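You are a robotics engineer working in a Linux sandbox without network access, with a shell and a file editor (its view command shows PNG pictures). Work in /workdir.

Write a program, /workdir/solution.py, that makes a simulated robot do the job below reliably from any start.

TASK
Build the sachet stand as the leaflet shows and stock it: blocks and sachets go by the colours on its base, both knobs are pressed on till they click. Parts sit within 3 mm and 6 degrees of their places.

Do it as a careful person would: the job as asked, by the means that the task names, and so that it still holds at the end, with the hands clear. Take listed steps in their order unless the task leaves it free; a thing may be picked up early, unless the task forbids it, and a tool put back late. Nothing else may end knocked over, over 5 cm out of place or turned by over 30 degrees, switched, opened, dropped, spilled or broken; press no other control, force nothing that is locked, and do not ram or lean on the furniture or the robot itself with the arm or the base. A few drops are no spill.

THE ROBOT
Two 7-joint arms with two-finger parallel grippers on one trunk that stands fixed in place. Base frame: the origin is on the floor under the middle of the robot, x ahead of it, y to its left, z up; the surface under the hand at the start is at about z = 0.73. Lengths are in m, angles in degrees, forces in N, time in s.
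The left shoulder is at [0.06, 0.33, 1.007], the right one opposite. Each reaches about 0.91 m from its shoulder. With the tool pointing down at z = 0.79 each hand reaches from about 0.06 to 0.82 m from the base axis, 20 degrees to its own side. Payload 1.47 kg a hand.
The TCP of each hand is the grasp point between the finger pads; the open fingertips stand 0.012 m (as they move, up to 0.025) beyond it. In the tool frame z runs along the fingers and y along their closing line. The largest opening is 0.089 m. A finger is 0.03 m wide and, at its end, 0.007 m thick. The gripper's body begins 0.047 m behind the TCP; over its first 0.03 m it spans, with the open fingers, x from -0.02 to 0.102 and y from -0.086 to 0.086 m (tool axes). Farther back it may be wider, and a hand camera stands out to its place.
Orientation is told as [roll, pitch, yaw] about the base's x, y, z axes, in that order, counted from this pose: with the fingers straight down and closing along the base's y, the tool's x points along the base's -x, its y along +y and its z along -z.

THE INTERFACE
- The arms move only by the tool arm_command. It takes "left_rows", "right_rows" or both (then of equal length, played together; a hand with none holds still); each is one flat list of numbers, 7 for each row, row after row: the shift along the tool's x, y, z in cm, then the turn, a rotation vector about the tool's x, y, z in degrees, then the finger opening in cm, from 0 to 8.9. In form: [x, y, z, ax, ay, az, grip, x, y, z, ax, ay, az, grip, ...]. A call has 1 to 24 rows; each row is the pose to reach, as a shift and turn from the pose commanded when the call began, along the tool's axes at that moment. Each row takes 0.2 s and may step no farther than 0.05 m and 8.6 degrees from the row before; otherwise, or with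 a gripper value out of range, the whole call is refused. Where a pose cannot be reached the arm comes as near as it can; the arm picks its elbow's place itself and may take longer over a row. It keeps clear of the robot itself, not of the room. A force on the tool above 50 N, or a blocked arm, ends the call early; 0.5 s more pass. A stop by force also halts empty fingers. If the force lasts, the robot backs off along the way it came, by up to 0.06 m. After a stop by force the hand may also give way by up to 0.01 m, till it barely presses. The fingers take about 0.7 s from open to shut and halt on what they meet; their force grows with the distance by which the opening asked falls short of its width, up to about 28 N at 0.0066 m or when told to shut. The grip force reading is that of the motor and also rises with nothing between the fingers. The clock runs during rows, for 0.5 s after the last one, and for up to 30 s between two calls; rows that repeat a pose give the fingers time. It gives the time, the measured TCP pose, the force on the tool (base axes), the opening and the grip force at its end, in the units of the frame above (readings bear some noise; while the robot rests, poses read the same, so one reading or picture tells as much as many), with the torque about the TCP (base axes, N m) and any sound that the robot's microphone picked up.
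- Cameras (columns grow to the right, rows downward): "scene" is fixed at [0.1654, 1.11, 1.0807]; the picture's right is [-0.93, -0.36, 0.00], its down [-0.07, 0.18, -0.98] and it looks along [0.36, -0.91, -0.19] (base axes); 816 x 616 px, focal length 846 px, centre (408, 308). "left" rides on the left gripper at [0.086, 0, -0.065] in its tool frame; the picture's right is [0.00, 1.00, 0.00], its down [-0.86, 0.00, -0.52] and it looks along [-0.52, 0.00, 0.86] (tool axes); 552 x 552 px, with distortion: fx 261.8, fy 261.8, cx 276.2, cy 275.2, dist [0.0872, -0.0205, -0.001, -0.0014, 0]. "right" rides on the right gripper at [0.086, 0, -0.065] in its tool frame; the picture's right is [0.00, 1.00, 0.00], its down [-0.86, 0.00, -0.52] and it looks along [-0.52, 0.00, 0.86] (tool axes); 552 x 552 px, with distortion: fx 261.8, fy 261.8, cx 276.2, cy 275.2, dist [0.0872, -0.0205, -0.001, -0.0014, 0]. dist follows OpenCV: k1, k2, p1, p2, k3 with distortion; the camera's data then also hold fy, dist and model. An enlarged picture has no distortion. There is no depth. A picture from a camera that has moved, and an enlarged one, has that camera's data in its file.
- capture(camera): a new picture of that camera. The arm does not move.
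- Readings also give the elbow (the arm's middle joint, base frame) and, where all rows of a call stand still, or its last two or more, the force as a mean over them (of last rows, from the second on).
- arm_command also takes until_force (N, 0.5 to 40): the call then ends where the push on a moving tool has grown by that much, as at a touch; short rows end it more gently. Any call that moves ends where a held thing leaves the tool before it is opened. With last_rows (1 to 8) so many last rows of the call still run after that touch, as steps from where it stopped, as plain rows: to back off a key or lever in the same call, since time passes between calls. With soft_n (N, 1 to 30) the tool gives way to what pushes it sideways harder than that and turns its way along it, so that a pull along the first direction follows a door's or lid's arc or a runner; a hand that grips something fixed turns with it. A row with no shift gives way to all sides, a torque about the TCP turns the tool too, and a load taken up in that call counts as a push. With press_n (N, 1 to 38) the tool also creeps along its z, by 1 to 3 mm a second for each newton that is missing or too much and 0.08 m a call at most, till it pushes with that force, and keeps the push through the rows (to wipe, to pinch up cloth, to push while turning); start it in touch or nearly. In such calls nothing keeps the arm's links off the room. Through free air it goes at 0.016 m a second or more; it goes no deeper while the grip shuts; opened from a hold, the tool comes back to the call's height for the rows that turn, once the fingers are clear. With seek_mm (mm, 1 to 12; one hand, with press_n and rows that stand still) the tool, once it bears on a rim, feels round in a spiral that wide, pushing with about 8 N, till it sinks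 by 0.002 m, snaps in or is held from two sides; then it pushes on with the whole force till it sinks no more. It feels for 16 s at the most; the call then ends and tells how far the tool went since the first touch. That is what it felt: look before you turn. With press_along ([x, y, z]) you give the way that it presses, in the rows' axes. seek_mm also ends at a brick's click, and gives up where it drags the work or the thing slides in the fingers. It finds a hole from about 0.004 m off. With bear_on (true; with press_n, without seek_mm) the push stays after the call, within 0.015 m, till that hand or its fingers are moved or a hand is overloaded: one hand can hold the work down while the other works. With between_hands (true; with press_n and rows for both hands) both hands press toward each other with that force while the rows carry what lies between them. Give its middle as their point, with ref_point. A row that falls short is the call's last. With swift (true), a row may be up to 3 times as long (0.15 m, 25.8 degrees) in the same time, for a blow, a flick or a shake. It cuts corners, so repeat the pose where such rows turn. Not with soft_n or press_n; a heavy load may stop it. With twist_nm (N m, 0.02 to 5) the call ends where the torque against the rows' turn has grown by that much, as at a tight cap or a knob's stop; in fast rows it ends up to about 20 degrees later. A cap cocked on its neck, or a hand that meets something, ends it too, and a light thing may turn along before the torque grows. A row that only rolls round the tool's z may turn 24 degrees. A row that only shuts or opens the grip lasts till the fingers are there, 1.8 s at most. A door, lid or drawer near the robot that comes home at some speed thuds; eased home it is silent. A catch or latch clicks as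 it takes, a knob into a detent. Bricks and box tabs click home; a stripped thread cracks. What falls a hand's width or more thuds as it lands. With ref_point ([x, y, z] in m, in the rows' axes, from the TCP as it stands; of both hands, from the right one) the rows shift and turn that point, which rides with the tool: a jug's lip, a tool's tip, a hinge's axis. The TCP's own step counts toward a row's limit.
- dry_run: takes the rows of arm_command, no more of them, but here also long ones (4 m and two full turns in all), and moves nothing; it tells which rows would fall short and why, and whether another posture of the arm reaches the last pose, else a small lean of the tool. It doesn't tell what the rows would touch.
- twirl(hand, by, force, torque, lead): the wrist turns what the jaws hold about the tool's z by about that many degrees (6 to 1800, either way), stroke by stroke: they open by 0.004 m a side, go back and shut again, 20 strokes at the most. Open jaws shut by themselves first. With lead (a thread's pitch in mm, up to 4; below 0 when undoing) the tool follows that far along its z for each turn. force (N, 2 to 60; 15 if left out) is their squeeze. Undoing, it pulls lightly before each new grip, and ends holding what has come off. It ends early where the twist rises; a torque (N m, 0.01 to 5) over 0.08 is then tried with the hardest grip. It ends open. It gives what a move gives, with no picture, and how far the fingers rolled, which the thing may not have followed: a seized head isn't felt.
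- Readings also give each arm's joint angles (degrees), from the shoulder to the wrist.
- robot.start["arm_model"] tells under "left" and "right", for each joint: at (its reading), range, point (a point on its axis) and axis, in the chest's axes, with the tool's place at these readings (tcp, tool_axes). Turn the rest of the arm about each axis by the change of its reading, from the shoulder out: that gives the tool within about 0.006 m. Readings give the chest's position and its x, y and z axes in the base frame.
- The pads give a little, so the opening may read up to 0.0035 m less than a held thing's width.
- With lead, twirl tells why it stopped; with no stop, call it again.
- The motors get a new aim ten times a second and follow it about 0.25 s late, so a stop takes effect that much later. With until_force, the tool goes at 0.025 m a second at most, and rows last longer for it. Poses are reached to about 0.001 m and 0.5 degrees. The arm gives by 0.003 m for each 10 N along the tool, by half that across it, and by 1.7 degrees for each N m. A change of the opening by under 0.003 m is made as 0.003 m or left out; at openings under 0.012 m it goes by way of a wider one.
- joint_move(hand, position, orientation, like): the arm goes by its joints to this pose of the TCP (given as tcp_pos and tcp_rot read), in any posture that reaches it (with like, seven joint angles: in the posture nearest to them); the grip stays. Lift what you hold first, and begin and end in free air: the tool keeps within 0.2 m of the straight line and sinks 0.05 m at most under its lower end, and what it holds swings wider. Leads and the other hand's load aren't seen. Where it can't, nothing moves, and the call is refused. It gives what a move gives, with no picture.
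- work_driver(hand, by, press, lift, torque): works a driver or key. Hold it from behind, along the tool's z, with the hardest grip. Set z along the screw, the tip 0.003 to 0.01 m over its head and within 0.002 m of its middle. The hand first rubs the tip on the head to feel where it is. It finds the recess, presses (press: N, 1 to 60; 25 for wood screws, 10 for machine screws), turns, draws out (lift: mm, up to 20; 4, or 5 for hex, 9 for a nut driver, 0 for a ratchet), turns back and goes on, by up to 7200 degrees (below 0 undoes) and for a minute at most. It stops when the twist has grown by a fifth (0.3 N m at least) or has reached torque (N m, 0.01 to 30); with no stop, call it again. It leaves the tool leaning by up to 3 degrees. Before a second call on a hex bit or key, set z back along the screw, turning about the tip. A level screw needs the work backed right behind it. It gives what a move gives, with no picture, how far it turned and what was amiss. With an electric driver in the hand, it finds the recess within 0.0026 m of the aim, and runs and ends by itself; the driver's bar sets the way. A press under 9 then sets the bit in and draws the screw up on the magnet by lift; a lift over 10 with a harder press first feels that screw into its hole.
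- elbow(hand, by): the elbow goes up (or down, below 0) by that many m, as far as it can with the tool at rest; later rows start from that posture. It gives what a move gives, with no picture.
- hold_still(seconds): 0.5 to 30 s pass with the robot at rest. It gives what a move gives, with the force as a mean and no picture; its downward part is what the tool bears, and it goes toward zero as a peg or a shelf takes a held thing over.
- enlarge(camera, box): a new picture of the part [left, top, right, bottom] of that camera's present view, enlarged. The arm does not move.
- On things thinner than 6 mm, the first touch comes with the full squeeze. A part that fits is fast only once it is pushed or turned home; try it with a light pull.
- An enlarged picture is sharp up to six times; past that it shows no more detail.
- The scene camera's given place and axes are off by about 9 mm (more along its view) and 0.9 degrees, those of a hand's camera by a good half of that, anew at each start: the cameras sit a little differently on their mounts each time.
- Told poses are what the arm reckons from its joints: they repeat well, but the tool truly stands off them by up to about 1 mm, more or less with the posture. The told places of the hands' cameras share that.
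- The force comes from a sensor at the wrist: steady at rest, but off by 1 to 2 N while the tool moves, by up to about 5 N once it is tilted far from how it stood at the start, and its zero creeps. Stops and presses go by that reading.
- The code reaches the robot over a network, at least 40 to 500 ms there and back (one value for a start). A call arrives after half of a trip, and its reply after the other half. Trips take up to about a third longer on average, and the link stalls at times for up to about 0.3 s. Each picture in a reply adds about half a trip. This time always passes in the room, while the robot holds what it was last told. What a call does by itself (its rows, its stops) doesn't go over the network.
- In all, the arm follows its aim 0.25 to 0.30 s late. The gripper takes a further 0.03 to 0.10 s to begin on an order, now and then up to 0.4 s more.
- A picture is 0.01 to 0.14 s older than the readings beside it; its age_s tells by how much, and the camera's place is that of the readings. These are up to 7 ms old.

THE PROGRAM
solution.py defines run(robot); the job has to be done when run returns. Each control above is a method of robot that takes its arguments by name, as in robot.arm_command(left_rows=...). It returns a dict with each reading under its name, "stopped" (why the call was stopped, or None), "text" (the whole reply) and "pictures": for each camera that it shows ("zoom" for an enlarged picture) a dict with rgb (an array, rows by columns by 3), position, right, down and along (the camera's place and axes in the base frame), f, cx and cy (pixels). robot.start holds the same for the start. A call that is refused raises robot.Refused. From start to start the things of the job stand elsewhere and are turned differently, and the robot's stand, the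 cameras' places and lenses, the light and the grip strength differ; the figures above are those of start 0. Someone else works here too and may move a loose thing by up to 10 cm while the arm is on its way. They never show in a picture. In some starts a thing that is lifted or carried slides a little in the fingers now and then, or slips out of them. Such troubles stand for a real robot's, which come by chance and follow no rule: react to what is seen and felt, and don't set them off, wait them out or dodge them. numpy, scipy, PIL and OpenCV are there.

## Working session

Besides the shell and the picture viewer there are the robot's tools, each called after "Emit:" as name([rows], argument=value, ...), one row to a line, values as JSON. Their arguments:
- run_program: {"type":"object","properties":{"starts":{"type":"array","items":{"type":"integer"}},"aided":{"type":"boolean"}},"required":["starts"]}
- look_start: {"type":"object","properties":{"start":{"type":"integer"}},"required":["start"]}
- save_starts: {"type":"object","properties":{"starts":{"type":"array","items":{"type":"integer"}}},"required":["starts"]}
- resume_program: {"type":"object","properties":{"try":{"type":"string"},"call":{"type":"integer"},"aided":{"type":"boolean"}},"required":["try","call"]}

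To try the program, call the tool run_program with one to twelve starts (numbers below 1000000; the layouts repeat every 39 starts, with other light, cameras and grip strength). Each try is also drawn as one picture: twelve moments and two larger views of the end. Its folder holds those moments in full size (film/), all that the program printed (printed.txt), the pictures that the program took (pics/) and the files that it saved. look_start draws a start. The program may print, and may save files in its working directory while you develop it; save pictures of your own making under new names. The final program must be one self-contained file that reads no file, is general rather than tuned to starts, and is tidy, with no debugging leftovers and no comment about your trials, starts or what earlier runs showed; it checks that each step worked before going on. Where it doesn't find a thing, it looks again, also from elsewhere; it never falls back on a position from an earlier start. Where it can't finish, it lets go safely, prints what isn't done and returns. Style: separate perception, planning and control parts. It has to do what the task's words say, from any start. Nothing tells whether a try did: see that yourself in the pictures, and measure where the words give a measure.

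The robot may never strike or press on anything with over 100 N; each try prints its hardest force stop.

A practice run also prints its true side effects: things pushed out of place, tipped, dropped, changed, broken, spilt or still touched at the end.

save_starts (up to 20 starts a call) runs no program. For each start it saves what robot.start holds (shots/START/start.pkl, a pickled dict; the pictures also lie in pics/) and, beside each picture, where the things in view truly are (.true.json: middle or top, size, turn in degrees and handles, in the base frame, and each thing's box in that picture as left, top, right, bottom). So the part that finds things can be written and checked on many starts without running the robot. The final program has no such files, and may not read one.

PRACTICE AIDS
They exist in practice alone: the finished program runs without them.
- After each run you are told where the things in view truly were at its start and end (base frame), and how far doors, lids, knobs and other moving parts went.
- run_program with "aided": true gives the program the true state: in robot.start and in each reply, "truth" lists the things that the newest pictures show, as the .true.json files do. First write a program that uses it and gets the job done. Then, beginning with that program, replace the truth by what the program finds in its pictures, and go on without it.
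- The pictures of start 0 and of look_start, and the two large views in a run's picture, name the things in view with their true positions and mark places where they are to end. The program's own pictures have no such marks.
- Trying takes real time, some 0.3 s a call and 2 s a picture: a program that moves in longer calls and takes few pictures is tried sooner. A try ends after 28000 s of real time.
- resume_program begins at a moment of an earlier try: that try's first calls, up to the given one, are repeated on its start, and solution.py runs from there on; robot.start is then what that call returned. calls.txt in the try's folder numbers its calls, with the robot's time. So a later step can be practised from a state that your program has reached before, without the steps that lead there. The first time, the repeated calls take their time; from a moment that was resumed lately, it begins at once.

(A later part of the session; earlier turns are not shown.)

```bash
cd /workdir && cat src/45_scene* src/50_kinematics* src/55_planning*
```

```text
# ----------------------------------------------------------------------------
# Perception, part 3: the scene as it is believed to be, and bringing it up to date.
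# ----------------------------------------------------------------------------

ON_TABLE = (3, 3, 0.2, 0.05, 0.05, 3)
IN_RACK = (1.0, 0.6, 0.1, 2.0, 0.2, 0.7)
IN_FINGERS = (2.0, 0.8, 2.0, 0.5, 2.5, 0.5)
SLIDES = ((0, 0), (-3, 0), (4, 0), (9, 0), (16, 0), (4, 9), (4, -9))
STAND_ERROR = (1.5, 1.5, 0, 0, 0, 0.6)
ARM_ERROR = (1.0, 1.0, 1.0, 0.15, 0.15, 0.15)
MOUNT_ERROR = (5, 5, 5, 0.7, 0.7, 0.7)
CONTENTS = {PLATE_RACK: PLATE_SLOTS, SACHET_RACK: [(SACHET, T) for T in SACHET_SLOTS]}
SEEN = 0.45


def fit(views, bodies, spreads, searches=(), widths=(0.8, 0.4, 0.2)):
    """Fit the frames in spreads; each (frame, spans) of searches is first sought widely."""
    prepare(bodies, spreads)
    for frame, spans in searches:
        hunt(views, bodies, frame, spans)
        frame.prior = frame.T.copy()
    refine(views, bodies, widths)


def levelled(T):
    return pose((T[0, 3], T[1, 3], TABLE), heading(T))


def seen(body, least=SEEN):
    return body.seen >= 20 and body.support >= least


class Scene:
    def __init__(self):
        self.things, self.scenery = [], []
        self.bare = np.zeros(GRID.shape[:2], bool)

    @property
    def bodies(self):
        return self.things + self.scenery

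    def all(self, kind, colour=None):
        return [t for t in self.things if t.kind is kind and colour in (None, t.colour)]

    @property
    def base(self):
        return self.all(BASE)[0]

    def without(self, *things):
        return [b for b in self.bodies if b not in things]

    def free_places(self, thing, near, count=3):
        """Places of bare table with room for the thing and the fingers, as close to near as may be."""
        radius = np.linalg.norm(thing.shape.high[:2]) + 12
        roomy = CELL * ndimage.distance_transform_edt(self.bare)[::5, ::5] > radius
        points = np.c_[GRID[::5, ::5][roomy], np.full(roomy.sum(), TABLE + 4)]
        for body in self.without(thing):
            points = points[body.shape.distance(apply(inv(body.world), points)) > radius + 15]
        places = []
        while len(points) and len(places) < count:
            places.append(points[np.linalg.norm(points[:, :2] - near, axis=1).argmin()])
            points = points[np.linalg.norm(points - places[-1], axis=1) > 70]
        return [shift(x, y, TABLE) for x, y, _ in places]

    def identify(self, views, kind, colour=None):
        """Find one more part of that kind standing on the table and add it to the scene; None if there is none."""
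        room, tried, best = Room(self.bodies), [], (0.0, None)
        found = [s for view in views for s in sightings(view, kind, np.eye(4), [colour or kind.tint], 4)]
        for score, T, _ in sorted(found, key=lambda s: -s[0]):
            if len(tried) == 6 or score < 0.12:
                break
            if any(gap(T, other)[0] < 8 for other in tried) or room.buries(apply(T, kind.shape.middle)):
                continue
            tried.append(T)
            for turn in (0, 180) if kind is PLATE_RACK else (0,):
                thing = Thing(kind, T @ pose(yaw=turn), colour=colour)
                group = [thing] + [Thing(k, slot, thing) for k, slot in CONTENTS.get(kind, ())]
                fit(views, self.bodies + group, {thing: ON_TABLE}, [(thing, (9, 9, 0, 0, 0, 4))], widths=(1.0, 0.5))
                support = sum(t.matched for t in group) / max(sum(t.seen for t in group), 40)
                if support >= SEEN:
                    best = max(best, (support * (0.5 + score), group), key=lambda b: b[0])
        if best[1] is None:
            return None
        self.things += best[1]
        return best[1][0]

    def calibrate(self, views):
        """Find how the cameras sit on their mounts, from pictures of the base out of several directions."""
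        base, mounts = self.base, list(dict.fromkeys(v.mount for v in views))
        wide = [v for v in views if v.focal[0] < 300]
        for view in wide:
            view.drift.T = np.eye(4)
        anchor = base.T.copy()
        for view in wide:
            base.T = anchor.copy()
            fit([view], [base], {base: ON_TABLE}, [(base, (22, 22, 10, 0, 0, 3))] * 2, widths=(1.0,))
            view.drift.T = inv(view.tool) @ anchor @ inv(base.T) @ view.tool
        base.T = anchor
        for widths in ((1.0, 0.6), (0.5, 0.3, 0.2)):
            prepare([base], {base: (20, 20, 0.4, 0.05, 0.05, 5)})
            for mount in mounts:
                mount.prior, mount.spread = np.eye(4), np.array(MOUNT_ERROR, float)
            for view in views:
                view.drift.prior, view.drift.spread = np.eye(4), np.array(ARM_ERROR) / 2
            refine(wide if widths[0] == 1.0 else views, [base], widths)
        for mount in mounts:
            mount.loosen(FIXED)
        base.T = levelled(base.T)
        return seen(base)

    def locate(self, views, thing, reach=6.0):
        """Bring the pose of a part that waits on the table or in its rack up to date.  Tells whether it is there."""
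        root, bodies = thing.chain[-1], self.bodies
        contents = [t for t in self.things if t.parent is root]
        before = {frame: frame.T.copy() for frame in [root, *contents]}
        prepare(bodies, {root: ON_TABLE, **dict.fromkeys(contents, IN_RACK)})
        leaning = [t for t in contents if t.kind is SACHET]
        for sachet in leaning:
            sachet.sought = False
        hunt(views, bodies, root, (reach, reach, 0, 0, 0, 4))
        root.prior = root.T.copy()
        for sachet in leaning:
            sachet.sought = True
            hunt(views, bodies, sachet, (1.5, 0.8, 0, 4.5, 0, 0), 2)
        refine(views, bodies)
        if not seen(thing):
            for frame, T in before.items():
                frame.T = T
        return seen(thing)

    def read_colour(self, views, thing):
        """The colour of a sachet, from the upper part of its faces."""
        face = [(x, y, z) for x in range(-27, 28, 3) for y in (-4.5, 4.5) for z in range(46, 78, 3)]
        prepare(self.bodies, {})
        return colour_at(views, apply(thing.world, face), self.bodies)

    def read_dots(self, views):
        """The colours of the dots in the base's pockets."""
        prepare(self.bodies, {})
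        dots = [np.vstack([circle(x, 0, r, POCKET_FLOOR, 8) for r in (3, 7)]) for x in POCKETS]
        return [colour_at(views, apply(self.base.world, dot), self.without(self.base)) for dot in dots]

    def fit_stand(self, views, drift, mover, spread, starts, spans):
        """Fit the stand and the arms' drifts, and then whatever rides on the frame mover as well.

        The views of the watching arm place the stand; those of the working arm, whose drift is given, follow.
        """
        base, bodies = self.base, self.bodies
        frame = [t for t in self.things if t.parent is base and t.kind is not SACHET and t is not mover]
        prepare(bodies, {base: STAND_ERROR, mover: spread, **{t: t.kind.slack for t in frame}})
        for view in views:
            view.drift.prior, view.drift.spread = np.eye(4), np.array(ARM_ERROR)
        for thing in self.things:
            thing.sought = thing is base or thing in frame
            thing.prior = thing.home if thing in frame else thing.prior
        steady = [v for v in views if v.drift is not drift]
        hunt(steady, bodies, base, (4, 4, 0, 0, 0, 1), 2, pull=0.03)
        refine(steady, bodies, (0.8, 0.4))
        hunt([v for v in views if v not in steady], bodies, drift, (2.5, 2.5, 2, 0, 0, 0), 2, pull=0.1)
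        refine(views, bodies, (0.6, 0.3))
        for thing in self.things:
            thing.sought |= mover in thing.chain
        hunt_from(views, bodies, mover, starts, spans)
        refine(views, bodies, (0.4, 0.2))

    def measure(self, views, load):
        """Fit the stand and the held part, which may have slid in the fingers.  Tells whether that shows."""
        hold = load.parent
        down = -hold.world[2, :3] * [1, 0, 1]
        starts = [hold.T @ shift(*(slid * down)) @ pose(pitch=turn) for slid, turn in SLIDES]
        wobble = (0, 0, 0, 2.5 * (load.kind is SACHET), 0, 0)
        self.fit_stand(views, hold.parent, hold, np.add(IN_FINGERS, wobble), starts, np.add((5, 0, 5, 0, 5, 0), wobble))
        return seen(load)

    def inspect(self, views, drift, thing):
        """Fit a part that has been let go on the stand.  Tells whether it shows."""
        starts = [thing.T, raised(thing.T, thing.kind.entry)]
        self.fit_stand(views, drift, thing, (1, 1, 2, 2, 1, 1), starts, (2, 2, 4, 4, 2, 0))
        return seen(thing)
# ----------------------------------------------------------------------------
# Planning, part 1: what an arm can reach.
# ----------------------------------------------------------------------------

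TOOL_DOWN = np.diag([-1.0, 1.0, -1.0, 1.0])
STRAIGHT_ELBOW = 22.0


def tool_pose(xyz, yaw=0.0, pitch=0.0, roll=0.0):
    return pose(xyz, yaw, pitch, roll) @ TOOL_DOWN


class Arm:
    """The kinematic model of one arm."""

    def __init__(self, model, chest):
        self.zero = np.array(model["at"], float)
        self.low, self.high = np.array(model["range"], float).T
        self.points = apply(chest, 1000 * np.array(model["point"]))
        self.axes = unit(np.array(model["axis"]) @ chest[:3, :3].T)
        self.tool = shift(*apply(chest, 1000 * np.array(model["tcp"])))
        self.tool[:3, :3] = Rotation.from_matrix(chest[:3, :3] @ np.array(model["tool_axes"]).T).as_matrix()
        self.shoulder, self.wrist = self.points[0], apply(inv(self.tool), self.points[5])
        self.length = np.linalg.norm(np.diff(self.points[[0, 3, 5]], axis=0), axis=1).sum()

    def forward(self, joints):
        """The tool's pose and its Jacobian (mm and degrees for each degree)."""
        turns = Rotation.from_rotvec(self.axes * (joints - self.zero)[:, None], degrees=True).as_matrix()
        R, t = np.eye(3), np.zeros(3)
        points, axes = np.zeros((7, 3)), np.zeros((7, 3))
        for k, (turn, point, axis) in enumerate(zip(turns, self.points, self.axes)):
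            points[k], axes[k] = R @ point + t, R @ axis
            R = R @ turn
            t = points[k] - R @ point
        T = shift(*(R @ self.tool[:3, 3] + t))
        T[:3, :3] = R @ self.tool[:3, :3]
        return T, np.vstack([np.radians(np.cross(axes, T[:3, 3] - points)).T, axes.T])

    def step_to(self, joints, goal, rounds=12):
        """The joints for goal that lie nearest to the given ones, or None."""
        joints = np.array(joints, float)
        for _ in range(rounds):
            T, J = self.forward(joints)
            turn = np.degrees(cv2.Rodrigues(goal[:3, :3] @ T[:3, :3].T)[0].ravel())
            miss = np.r_[goal[:3, 3] - T[:3, 3], turn]
            if np.abs(miss).max() < 0.2:
                return joints
            step = J.T @ np.linalg.solve(J @ J.T + 1e-3 * np.eye(6), miss)
            joints += step * min(1.0, 25 / np.abs(step).max())
        return None

    def slack(self, joints):
        """Degrees left to the nearest end of a joint; a straight elbow counts as one."""
        return min((joints - self.low).min(), (self.high - joints).min(), joints[3] - STRAIGHT_ELBOW)

    def spare_reach(self, goals):
        """Millimetres by which the wrist could go farther from the shoulder, for one tool pose or many."""
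        shoulder = np.einsum("...ji,...j->...i", goals[..., :3, :3], self.shoulder - goals[..., :3, 3])
        aside = np.hypot(shoulder[..., 0], shoulder[..., 1]) - np.hypot(*self.wrist[:2])
        return self.length - np.hypot(aside, shoulder[..., 2] - self.wrist[2])

    def forearm(self, goal):
        """Points along the wrist and the forearm with the tool at goal."""
        shoulder = apply(inv(goal), self.shoulder)
        wrist = apply(goal, np.r_[np.hypot(*self.wrist[:2]) * unit(shoulder[:2]), self.wrist[2]])
        return wrist + np.arange(0, 200, 40)[:, None] * unit(self.shoulder - wrist)

    def pulled_in(self, goal, spare):
        """The goal, moved level toward the shoulder until the arm has that much reach to spare."""
        inward = unit((self.shoulder - goal[:3, 3]) * [1, 1, 0])
        for _ in range(4):
            goal = shift(*(inward * max(0.0, spare - self.spare_reach(goal)))) @ goal
        return goal

    def posture(self, goal, swing=0.0):
        """Joints for goal with the elbow up, or swung aside by about that angle; None if out of reach."""
        if self.spare_reach(goal) < 3:
            return None
        way = goal[:3, 3] - 200 * goal[:3, 2] - self.shoulder
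        azimuth = np.degrees(np.arctan2(way[1], way[0])) * self.axes[0, 2]
        joints = np.array([azimuth - swing, 15.0, 1.3 * swing, 95.0, 0.0, 75.0, 0.0])
        T, J = self.forward(joints)
        joints[6] = np.sign(J[3:, 6] @ T[:3, 2]) * untwist(inv(T) @ goal)[5]
        T = self.forward(joints)[0]
        for s in (0.34, 0.67, 1.0):
            joints = self.step_to(joints, blend(T, goal, s))
            if joints is None:
                return None
        joints[6] = wrap(joints[6])
        return joints

    def easy_posture(self, goal, slack=10.0):
        """Joints for goal that keep at least that far from their ends, or None."""
        for swing in (0, -25, 25, -50, 50):
            joints = self.posture(goal, swing)
            if joints is not None and self.slack(joints) >= slack:
                return joints
        return None

    def follow(self, joints, path):
        """The joints at the end of a path of poses and the least slack on the way."""
        T, least = self.forward(joints)[0], self.slack(joints)
        for goal in path:
            length, angle = gap(T, goal)
            count = int(max(length / 60, angle / 25)) + 1
            for k in range(count):
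                joints = self.step_to(joints, blend(T, goal, (k + 1) / count))
                if joints is None:
                    return None, -np.inf
                least = min(least, self.slack(joints))
                if least < 0:
                    return None, least
            T = goal
        return joints, least
# ----------------------------------------------------------------------------
# Planning, part 2: free room and routes.
# ----------------------------------------------------------------------------

ARM_RADIUS = 60.0
HOVER = 25.0
CEILING = 1130.0
SIDESTEPS = [shift()] + [pose(yaw=a) @ shift(6) @ pose(yaw=-a) for a in range(0, 360, 45)]


class Room:
    """The table and the bodies on it as they stand now, for measuring clearances."""

    def __init__(self, bodies):
        self.bodies = list(bodies)
        self.backs = [inv(b.world) for b in self.bodies]
        self.bounds = np.array([(b.corners.min(0), b.corners.max(0)) for b in self.bodies]).reshape(-1, 2, 3)

    def clearance(self, shape, T, limit):
        """How far the shape at T keeps from the bodies, up to limit."""
        corners = apply(T, shape.corners)
        near = ((self.bounds[:, 0] < corners.max(0) + limit) & (self.bounds[:, 1] > corners.min(0) - limit)).all(1)
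        for k in np.flatnonzero(near):
            other, relative = self.bodies[k].shape, self.backs[k] @ T
            limit = other.nearest(apply(relative, shape.wire), limit)
            limit = shape.nearest(apply(inv(relative), other.wire), limit) if limit > 0 else limit
            if limit <= 0:
                break
        return limit

    def buries(self, point):
        """Whether the point lies within one of the bodies."""
        return any(b.shape.distance(apply(back, [point]))[0] < 0 for b, back in zip(self.bodies, self.backs))

    def spares(self, arm, T):
        """Whether the wrist and the forearm keep off everything with the tool at T."""
        points = arm.forearm(T)
        return points[:, 2].min() > TABLE + ARM_RADIUS and all(
            body.shape.nearest(apply(back, points), ARM_RADIUS) >= ARM_RADIUS
            for body, back, (_, high) in zip(self.bodies, self.backs, self.bounds)
            if high[2] + ARM_RADIUS > points[:, 2].min())

    def leeway(self, pieces, T, limit, floor=1.0):
        """How far the pieces (shape, pose in the tool) keep from the bodies with the tool at T, up to limit."""
        for shape, offset in pieces:
            if apply(T @ offset, shape.corners)[:, 2].min() < TABLE + floor:
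                return -np.inf
            limit = self.clearance(shape, T @ offset, limit)
        return limit

    def free(self, pieces, poses, margin, floor=1.0):
        return all(self.leeway(pieces, T, margin, floor) >= margin for T in poses)


def line(A, B, step=12.0):
    length, angle = gap(A, B)
    count = int(max(length / step, angle / 8)) + 1
    return [blend(A, B, k / count) for k in range(1, count + 1)]


def sweep(A, B, turn):
    """Poses from A to B that turn about the vertical by turn, so that an upright load stays upright."""
    unturned = pose(yaw=-turn) @ B
    count = int(max(np.linalg.norm(B[:3, 3] - A[:3, 3]) / 30, (abs(turn) + gap(A, unturned)[1]) / 8)) + 1
    poses = []
    for s in np.arange(1, count + 1) / count:
        T = pose(yaw=s * turn) @ blend(A, unturned, s)
        T[:3, 3] = (1 - s) * A[:3, 3] + s * B[:3, 3]
        poses.append(T)
    return poses


def climb(arm, room, pieces, T):
    """Poses that rise from T as far as they can, and shy away from what they pass."""
    poses, least = [T], room.leeway(pieces, T, 3.0, -3.0) - 0.5
    while T[2, 3] < CEILING:
        above, best = arm.pulled_in(raised(T, 12), min(25.0, arm.spare_reach(T) + 4)), -np.inf
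        for aside in SIDESTEPS:
            leeway = room.leeway(pieces, aside @ above, 8.0, -3.0)
            if leeway > best + 0.5:
                T, best = aside @ above, leeway
            if best > 7.5:
                break
        if best < least:
            break
        poses.append(T)
    return poses


def thinned(poses):
    """The path without the poses that lie straight between their neighbours."""
    kept = [poses[0]]
    for T, after in zip(poses[1:], poses[2:]):
        if unit(T[:3, 3] - kept[-1][:3, 3]) @ unit(after[:3, 3] - T[:3, 3]) < 0.995:
            kept.append(T)
    return kept + poses[1:][-1:]


def route(arm, room, pieces, start, joints, goal):
    """A path of tool poses that rises, crosses over everything and comes down to goal; or None."""
    R = goal[:3, :3] @ start[:3, :3].T
    turn = np.degrees(np.arctan2(R[1, 0] - R[0, 1], R[0, 0] + R[1, 1]))
    climbs = [climb(arm, room, pieces, T) for T in (start, goal)]
    for margin, way in itertools.product((22, 10), (turn, turn - np.copysign(360, turn))):
        for level in np.arange(min(start[2, 3], goal[2, 3]), CEILING + 20, 24.0):
            up, down = (poses[:1 + sum(T[2, 3] < level for T in poses[1:])] for poses in climbs)
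            across = [arm.pulled_in(T, 25) for T in sweep(up[-1], down[-1], way)[:-1]]
            probes = across[len(across) // 2:] + across[:len(across) // 2] + [up[-1], down[-1]]
            if room.free(pieces, probes, margin, 2 * margin) and all(room.spares(arm, T) for T in across):
                path = thinned(up)[1:] + across + thinned(down[::-1])
                if arm.follow(joints, path)[1] > 4:
                    return path
                break
    return None
```

```bash
cd /workdir && cat src/56_grasps* src/58_leaflet* src/70_control*
```

```text
# ----------------------------------------------------------------------------
# Planning, part 3: how to hold a part, and how to pass it from hand to hand.
# ----------------------------------------------------------------------------

MEETING_PLACES = ((430, 0, 1030), (480, 0, 1100))


class Grasp:
    """A way to hold a part: the tool's pose in the part's frame, and what speaks against it."""

    def __init__(self, kind, T, width, bite, cost):
        self.kind, self.T, self.width, self.bite, self.cost = kind, T, width, bite, cost

    def possible(self):
        """Whether the part fits under the gripper's body, between its links and between its open pads."""
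        part = Room([Body(self.kind.shape, np.eye(4))])
        return all(part.clearance(gripper_shape(self.width + 8, pads), self.T, least) >= least
                   for pads, least in ((False, 5.9), (True, 1.5)))

    def backed_off(self, by):
        return self.T @ shift(z=-by)

    def opened(self, by):
        return min(self.width + by, FULLY_OPEN)


def pinched_section(shape, middle, axis, width, plane):
    """The points, in the plane midway between the pads, at which the pads would both bear."""
    reach = np.ceil(shape.radius) + 30
    cells = middle + np.mgrid[-reach:reach, -reach:reach].reshape(2, -1).T @ plane
    cells = cells[((cells > shape.low - 0.1) & (cells < shape.high + 0.1)).all(1)]
    inner = width / 2 - 1 if width > 10 else 0
    return cells[np.all([(shape.distance(cells + side * inner * axis) < 0.05)
                         & (shape.distance(cells + side * (width / 2 + 1.5) * axis) > 0) for side in (1, -1)], axis=0)]


@functools.lru_cache(maxsize=None)
def grasps(kind):
    shape, found = kind.shape, []
    for axis, width, asides, bites, *height in kind.grips:
        axis = np.array(axis)
        top = np.array(ACROSS) if axis[2] else UP
        side = np.cross(top, axis)
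        section = pinched_section(shape, np.array([0, 0, *(height or shape.middle[2:])]), axis, width, [side, top])
        centre = section.mean(0)
        angles = range(0, 360, 15) if axis[2] else [*range(-60, 65, 5), *range(75, 300, 15)]
        for angle, aside in itertools.product(np.radians(angles), {sign * a for a in asides for sign in (1, -1)}):
            z = np.sin(angle) * side - np.cos(angle) * top
            x = np.cross(axis, z)
            strip = section[np.abs((section - centre) @ x - aside) < 15] - centre
            for bite in bites if len(strip) else ():
                tip = (strip @ z).min() + bite
                held = strip[(strip @ z < tip) & (strip @ z > tip - 40)]
                cost = 250 / len(held) + abs(held.mean(0) @ side) / 25 + 3 / bite
                for sign in (1, -1):
                    T = shift(*(centre + aside * x + (tip - fingertip(width)) * z))
                    T[:3, :3] = np.c_[sign * x, sign * axis, z]
                    found.append(Grasp(kind, T, width, bite, cost))
    return found


def strain(spare):
    """The cost of working with so little reach to spare."""
    return np.where(spare < 5, np.inf, (np.clip(70 - spare, 0, None) / 30) ** 2 + 25 / np.maximum(spare, 5))


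class Site:
    """A pose at which a part is to be taken or let go, and which it leaves or reaches by rise, straight up or down."""

    TAKING = ((18, 0.0), (11, 0.4), (7, 1.5))
    LEAVING = ((12, 0.0), (7, 0.2))

    def __init__(self, room, T, rise, openings, cost=0.0, drops=(0,)):
        self.room, self.T, self.rise, self.openings, self.cost, self.drops = room, T, rise, openings, cost, drops
        self.fingers, self.arms = functools.cache(self.fingers), functools.cache(self.arms)

    def estimate(self, hand, tools):
        """The cost of the tilt and of the stretch, for each of the tool's poses in the part's frame."""
        spare = np.minimum(*(hand.arm.spare_reach(raised(self.T, up) @ tools) for up in (0, self.rise)))
        tilt = np.degrees(np.arccos(np.clip(-(self.T @ tools)[..., 2, 2], -1, 1)))
        return np.where(tilt < 63, self.cost + (tilt / 31) ** 2 + strain(spare), np.inf)

    def squeeze(self, opening, poses):
        """The cost of passing close by the things around."""
        least = 6.0
        for T in poses:
            least = self.room.leeway([(gripper_shape(opening), np.eye(4))], T, least, 0.7)
            if least < 0.4:
                return np.inf
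        return ((6 - least) / 4) ** 2

    def fingers(self, grasp):
        """The cost of finding room for the fingers, their best opening, and how far above the site they let go."""
        for drop in self.drops if grasp.possible else ():
            T = raised(self.T, drop)
            shut = self.squeeze(grasp.width, [raised(T, up) @ grasp.T for up in np.linspace(0, self.rise, 4)])
            way = [T @ grasp.backed_off(by) for by in np.linspace(0, grasp.bite + 12, 4)]
            best = (np.inf, 0)
            for extra, cost in self.openings if np.isfinite(shut) else ():
                if best[0] > max(cost, shut):
                    best = min(best, (cost + max(shut, self.squeeze(grasp.opened(extra), way)), grasp.opened(extra)))
            if np.isfinite(best[0]):
                return best[0] + drop / 8, best[1], drop
        return np.inf, None, 0

    def arms(self, hand, grasp):
        """The cost of coming near the joints' ends; infinite where the arm cannot do it."""
        arm, T = hand.arm, self.T @ grasp.T
        partner = Room([Body(gripper_shape(FULLY_OPEN), hand.partner.berth)])
        if partner.clearance(gripper_shape(FULLY_OPEN), raised(T, 80), 40) < 40 or not self.room.spares(arm, T):
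            return np.inf
        joints = arm.easy_posture(T)
        if joints is None or arm.follow(joints, [raised(T, self.rise)])[1] < 6:
            return np.inf
        return max(0.0, abs(joints[6]) - 110) / 40


class Plan:
    """How one hand holds a part, and the sites at which it takes it or lets it go."""

    def __init__(self, hand, grasp, sites, cost):
        self.hand, self.grasp, self.sites, self.cost = hand, grasp, sites, cost


def plans(hands, options, *choices, shunned=()):
    """Yield the Plans that hold a part in one of these ways at one site out of each choice, the cheapest first."""
    tools, queue = np.array([g.T for g in options]), []
    for hand in hands:
        own = np.array([g.cost for g in options])
        for T in (T for other, T in shunned if other is hand):
            own += 5 * (np.einsum("nij,ij->n", tools[:, :3, :3], T[:3, :3]) > 2.9)
        estimates = {site: site.estimate(hand, tools) for choice in choices for site in choice}
        for sites in itertools.product(*choices):
            total = own + sum(estimates[site] for site in sites)
            queue += [(total[k], hand, options[k], sites) for k in np.flatnonzero(total < 40)]
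    queue = [(cost, 0, k, *rest) for k, (cost, *rest) in enumerate(queue)]
    heapq.heapify(queue)
    while queue:
        cost, stage, k, hand, grasp, sites = heapq.heappop(queue)
        if stage == 2 * len(sites):
            yield Plan(hand, grasp, sites, cost)
            continue
        site = sites[stage % len(sites)]
        cost += site.fingers(grasp)[0] if stage < len(sites) else site.arms(hand, grasp)
        if np.isfinite(cost):
            heapq.heappush(queue, (cost, stage + 1, k, hand, grasp, sites))


def side_by_side(given, taken):
    """Whether one hand can come, take the part from the other and leave it room to go."""
    for still, moving in ((given, taken), (taken, given)):
        other = Room([Body(gripper_shape(still.width), still.T)])
        ways = [(moving.width, 0), *((moving.opened(14), by) for by in (0, 15, 40))]
        if any(other.clearance(gripper_shape(opening), moving.backed_off(by), 1.9) < 1.9 for opening, by in ways):
            return False
    return True


def meetings(room, giver, given, taken):
    """Yield poses of the part in mid-air at which both hands can hold it, each from its own side."""
    holds = {giver: given, giver.partner: taken}
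    left, right = (holds[hand].T for hand in sorted(holds, key=lambda hand: -hand.arm.shoulder[1]))
    y = unit(apply(left, -200 * UP) - apply(right, -200 * UP))
    ahead = left[:3, 2] + right[:3, 2] + 0.01 * left[:3, 0] + 0.003 * left[:3, 1]
    x = unit(ahead - (ahead @ y) * y)
    between = shift(*(left[:3, 3] + right[:3, 3]) / 2)
    between[:3, :3] = np.c_[x, y, np.cross(x, y)]
    pitches = (60, 30, 90, 0) + ((120, -30, 150, -60, 180, -90, 210, -120) if np.linalg.norm(ahead) < 0.7 else ())
    for place, pitch in itertools.product(MEETING_PLACES, pitches):
        T = pose(place, pitch=pitch) @ inv(between)
        pieces = [(given.kind.shape, np.eye(4)), *((gripper_shape(g.width), g.T) for g in holds.values())]
        if room.free(pieces, [T], 40) and all(
                room.spares(hand.arm, T @ g.T) and hand.arm.easy_posture(T @ g.backed_off(by), 15) is not None
                for hand, g in holds.items() for by in (0, g.bite + 50)):
            yield T


def handovers(room, giver, given, finals):
    """Yield the other hand's grasps that lead on to one of the final Plans, at once or by handing the part back."""
    for plan in finals:
        if plan.hand is not giver and side_by_side(given, plan.grasp):
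            yield plan.grasp
    own = [plan.grasp for plan in finals if plan.hand is giver][:6]
    for taken in sorted(grasps(given.kind), key=lambda g: g.cost)[:1500] if own else ():
        if taken.possible and side_by_side(given, taken) and any(
                side_by_side(taken, last) and next(meetings(room, giver, last, taken), None) is not None for last in own):
            yield taken
# ----------------------------------------------------------------------------
# Planning, part 4: the leaflet's steps, and where to look from.
# ----------------------------------------------------------------------------

class Step:
    """One part to be fitted: its place on the base, and the earlier steps whose parts receive it."""

    def __init__(self, kind, T, colour=None, rests_on=(), span=30.0):
        self.kind, self.T, self.colour, self.rests_on, self.span = kind, T, colour, list(rests_on), span
        self.thing = None

    def __str__(self):
        return f"{self.colour} {self.kind.name}" if self.colour else self.kind.name

    @property
    def contacts(self):
        """The two points, in the seat's frame, where the part's foot first meets the stand."""
        return np.array([(-self.span, 0, self.kind.entry), (self.span, 0, self.kind.entry)], float)

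    def seat(self, base):
        """Where the part has to go, given how the parts that receive it stand."""
        if not self.rests_on:
            return base.world @ self.T
        ends = (self.rests_on[0], self.rests_on[-1])
        a, b = (apply(inv(self.T) @ end.thing.T @ inv(end.T) @ self.T, point) for end, point in zip(ends, self.contacts))
        yaw = np.degrees(np.arctan2(b[1] - a[1], b[0] - a[0]))
        return base.world @ self.T @ pose((*(a + b)[:2] / 2, 0), yaw)

    def nearest_turn(self, seat, T):
        """The turn about its upright axis that takes the part at T nearest to the seat's heading."""
        yaw = heading(inv(seat) @ T)
        return pose(yaw=yaw if self.kind is KNOB else 180 * round(yaw / 180))


def leaflet_steps(dots):
    blocks = [Step(BLOCK, pose((x, 0, POCKET_FLOOR), 90), colour) for x, colour in zip(POCKETS, dots)]
    sachets = [Step(SACHET, block.T @ shift(0, y, 4), block.colour, [block]) for block in blocks for y in (13.5, -13.5)]
    boards = [Step(BOARD, pose((x, 0, 6), 90)) for x in (-105, 105)]
    rails = [Step(RAIL, shift(0, y, 16), None, boards, 105) for y in (42, -42)]
    bar = Step(BAR, shift(0, 0, 141), None, boards, 105)
    knobs = [Step(KNOB, board.T @ shift(z=147), None, [board], 7) for board in boards]
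    return [*blocks, *sachets, *boards, *rails, bar, *knobs, Step(SIGN, shift(0, 0, 145), None, [bar], 45)]


def aimed(target, distance, yaw, pitch):
    """The tool pose of that yaw and pitch whose camera looks at the target from that far."""
    T = tool_pose((0, 0, 0), yaw, pitch)
    return shift(*(np.asarray(target) - apply(T @ CAMERA, distance * UP))) @ T


def outward(arm):
    return np.sign(arm.shoulder[1])


def overhead(arm, x, y):
    """A pose for looking straight down on that place of the table."""
    bearing = np.degrees(np.arctan2(y - arm.shoulder[1], x - arm.shoulder[0]))
    return arm.pulled_in(aimed((x, y, TABLE), 440, 180 + bearing / 2, 25), 30)


def calibration_poses(arm, base):
    target = base.middle
    bearing = np.degrees(np.arctan2(*(target - arm.shoulder)[1::-1]))
    return [arm.pulled_in(aimed(target, 390, bearing + outward(arm) * turn, pitch), 30)
            for turn, pitch in ((95, 8), (180, 25), (265, 8))]


def watch_pose(arm, base):
    """Where the idle hand waits: beside the stand, out of the way, with its camera on it."""
    for azimuth in range(50, 95, 5):
        T = aimed(base.middle + 145 * UP, 445, -outward(arm) * azimuth, -37)
        if (T @ CAMERA)[0, 3] > 300:
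            break
    return arm.pulled_in(T, 30)
# ----------------------------------------------------------------------------
# Control: one hand with its camera and its force sensor.
# ----------------------------------------------------------------------------

class Trouble(Exception):
    """A step did not go as planned."""


class Lost(Trouble):
    """A thing is not where it was believed to be."""

    def __init__(self, thing, how):
        super().__init__(f"the {thing} {how}")
        self.thing = thing


class Hand:
    def __init__(self, robot, side, readings):
        self.robot, self.side, self.readings = robot, side, readings
        chest = shift(*(1000 * np.array(readings["chest position"])))
        chest[:3, :3] = np.array(readings["chest axes"]).T
        self.arm = Arm(readings["arm_model"][side], chest)
        self.mount, self.tool = Frame(), Frame()
        self.drift = Frame(parent=self.tool)
        self.hold, self.load = Frame(parent=self.drift), None
        self.lens = View(readings["pictures"][side], self.mount)
        self.opening, self.heard = min(self.width, FULLY_OPEN), ""
        self.partner = self.berth = None
        self.sync(self.lens)
        self.aim = self.T

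    def read(self, name):
        return np.array(self.readings[f"{self.side}_{name}"], float)

    @property
    def told(self):
        roll, pitch, yaw = self.read("tcp_rot")
        return tool_pose(1000 * self.read("tcp_pos"), yaw, pitch, roll)

    @property
    def T(self):
        return self.tool.T

    @property
    def joints(self):
        return self.read("joint angles")

    @property
    def width(self):
        return 1000 * float(self.read("grip_width"))

    def body(self, camera=True):
        return Body(gripper_shape(round(self.width), True, camera), self.drift.world)

    @property
    def pieces(self):
        """The shapes that move with the tool, and their poses in it."""
        pieces = [(gripper_shape(round(max(self.width, self.opening))), np.eye(4))]
        return pieces + ([(self.load.shape, self.hold.T @ self.load.T)] if self.load else [])

    def sync(self, view):
        """Take the tool's pose from the place of its camera."""
        self.tool.T = view.told.copy()
        self.offset = self.T[:3, 3] - self.told[:3, 3]

    def note(self, reply):
        self.readings.update(reply)
        self.heard = str(reply.get("heard", ""))
        self.tool.T = shift(*self.offset) @ self.told

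    def picture(self, points=None):
        """The whole picture, or the enlarged part of it around the points; None if these are out of view."""
        if points is None:
            return self.robot.capture(camera=self.side)["pictures"][self.side]
        self.lens.told = self.drift.world
        pixels = self.lens.project(points)
        low, high = (pixels.min(0) - 6).clip(0, self.lens.size), (pixels.max(0) + 6).clip(0, self.lens.size)
        if (high - low).min() < 10:
            return None
        half = max((high - low).max() / 2, self.lens.size[0] / 12)
        middle = ((low + high) / 2).clip(half, self.lens.size - half)
        region = [int(round(v)) for v in (*(middle - half), *(middle + half))]
        return self.robot.enlarge(camera=self.side, box=region)["pictures"]["zoom"]

    def play(self, poses, **options):
        """One call that goes through the poses.  Returns why it ended early, or None."""
        rows = []
        for T in poses:
            v = untwist(inv(self.aim) @ T)
            rows += [*(v[:3] / 10), *v[3:], self.opening / 10]
        reply = self.robot.arm_command(**{f"{self.side}_rows": [float(v) for v in rows]}, **options)
        self.note(reply)
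        early = reply["stopped"] or next((key for key in reply if "out of reach" in key), None)
        if early:
            passed = [blend(A, B, s) for A, B in zip([self.aim, *poses], poses) for s in (0.25, 0.5, 0.75, 1)]
            poses = [min(passed, key=lambda T: sum(gap(T, self.T)))]
        # The joints stick and slip about their aim, so only a share of a small miss is taken as lasting.
        length, angle = gap(poses[-1], self.T)
        self.aim = blend(poses[-1], self.T, 0.3 if length < 1.3 and angle < 0.5 else 1.0)
        return early

    def move(self, *path, step=35.0, rest=0, **options):
        """Go along straight lines through the poses.  Returns why it ended early, or None."""
        poses, T = [], self.aim
        for goal in path:
            length, angle = gap(T, goal)
            count = int(max(length / step, angle / 7.5) - 1e-6) + 1
            poses += [blend(T, goal, (k + 1) / count) for k in range(count)]
            T = goal
        poses += [T] * rest
        while poses:
            count = 1
            while count < min(24, len(poses)) and gap(self.aim, poses[count])[1] < 170:
                count += 1
            length, angle = gap(self.aim, poses[0])
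            if length > 48 or angle > 8.4:
                poses.insert(0, blend(self.aim, poses[0], 1 / np.ceil(max(length / 35, angle / 7.5))))
                continue
            early = self.play(poses[:count], **options)
            if early:
                return early
            poses = poses[count:]
        return None

    def go(self, *path, **options):
        early = self.move(*path, **options)
        if early:
            raise Trouble(f"the {self.side} arm did not get there ({early})")

    def press(self, force):
        """Push straight down for a moment.  Tells whether a click was heard."""
        self.play([self.aim] * 8, press_n=force, press_along=[float(v) for v in -self.T[2, :3]])
        return "snap" in self.heard or "click" in self.heard

    def swing(self, goal, joints):
        """Go by the joints to goal, in the given posture.  Tells whether the robot did it."""
        roll, pitch, yaw = Rotation.from_matrix((goal @ TOOL_DOWN)[:3, :3]).as_euler("xyz", degrees=True)
        try:
            self.note(self.robot.joint_move(
                hand=self.side, position=[float(v) / 1000 for v in goal[:3, 3] - self.offset],
                orientation=[float(roll), float(pitch), float(yaw)], like=[float(v) for v in joints]))
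        except self.robot.Refused:
            return False
        self.aim = self.T
        return gap(self.T, goal)[0] < 10

    def grip(self, opening):
        self.opening = float(np.clip(opening, 0, FULLY_OPEN))
        self.play([self.aim] * 2)

    def take(self, thing, T):
        """Note that the thing now rides in the fingers, at T in the tool's frame."""
        self.load, self.hold.T = thing, np.eye(4)
        thing.parent, thing.T = self.hold, T

    def drop(self, parent=None):
        """Note that the held thing now stands by itself."""
        self.load.attach(parent)
        self.load = None

    def pose_for(self, T):
        """The tool pose that brings the held thing to T."""
        return T @ inv(self.drift.T @ self.hold.T @ self.load.T)
```

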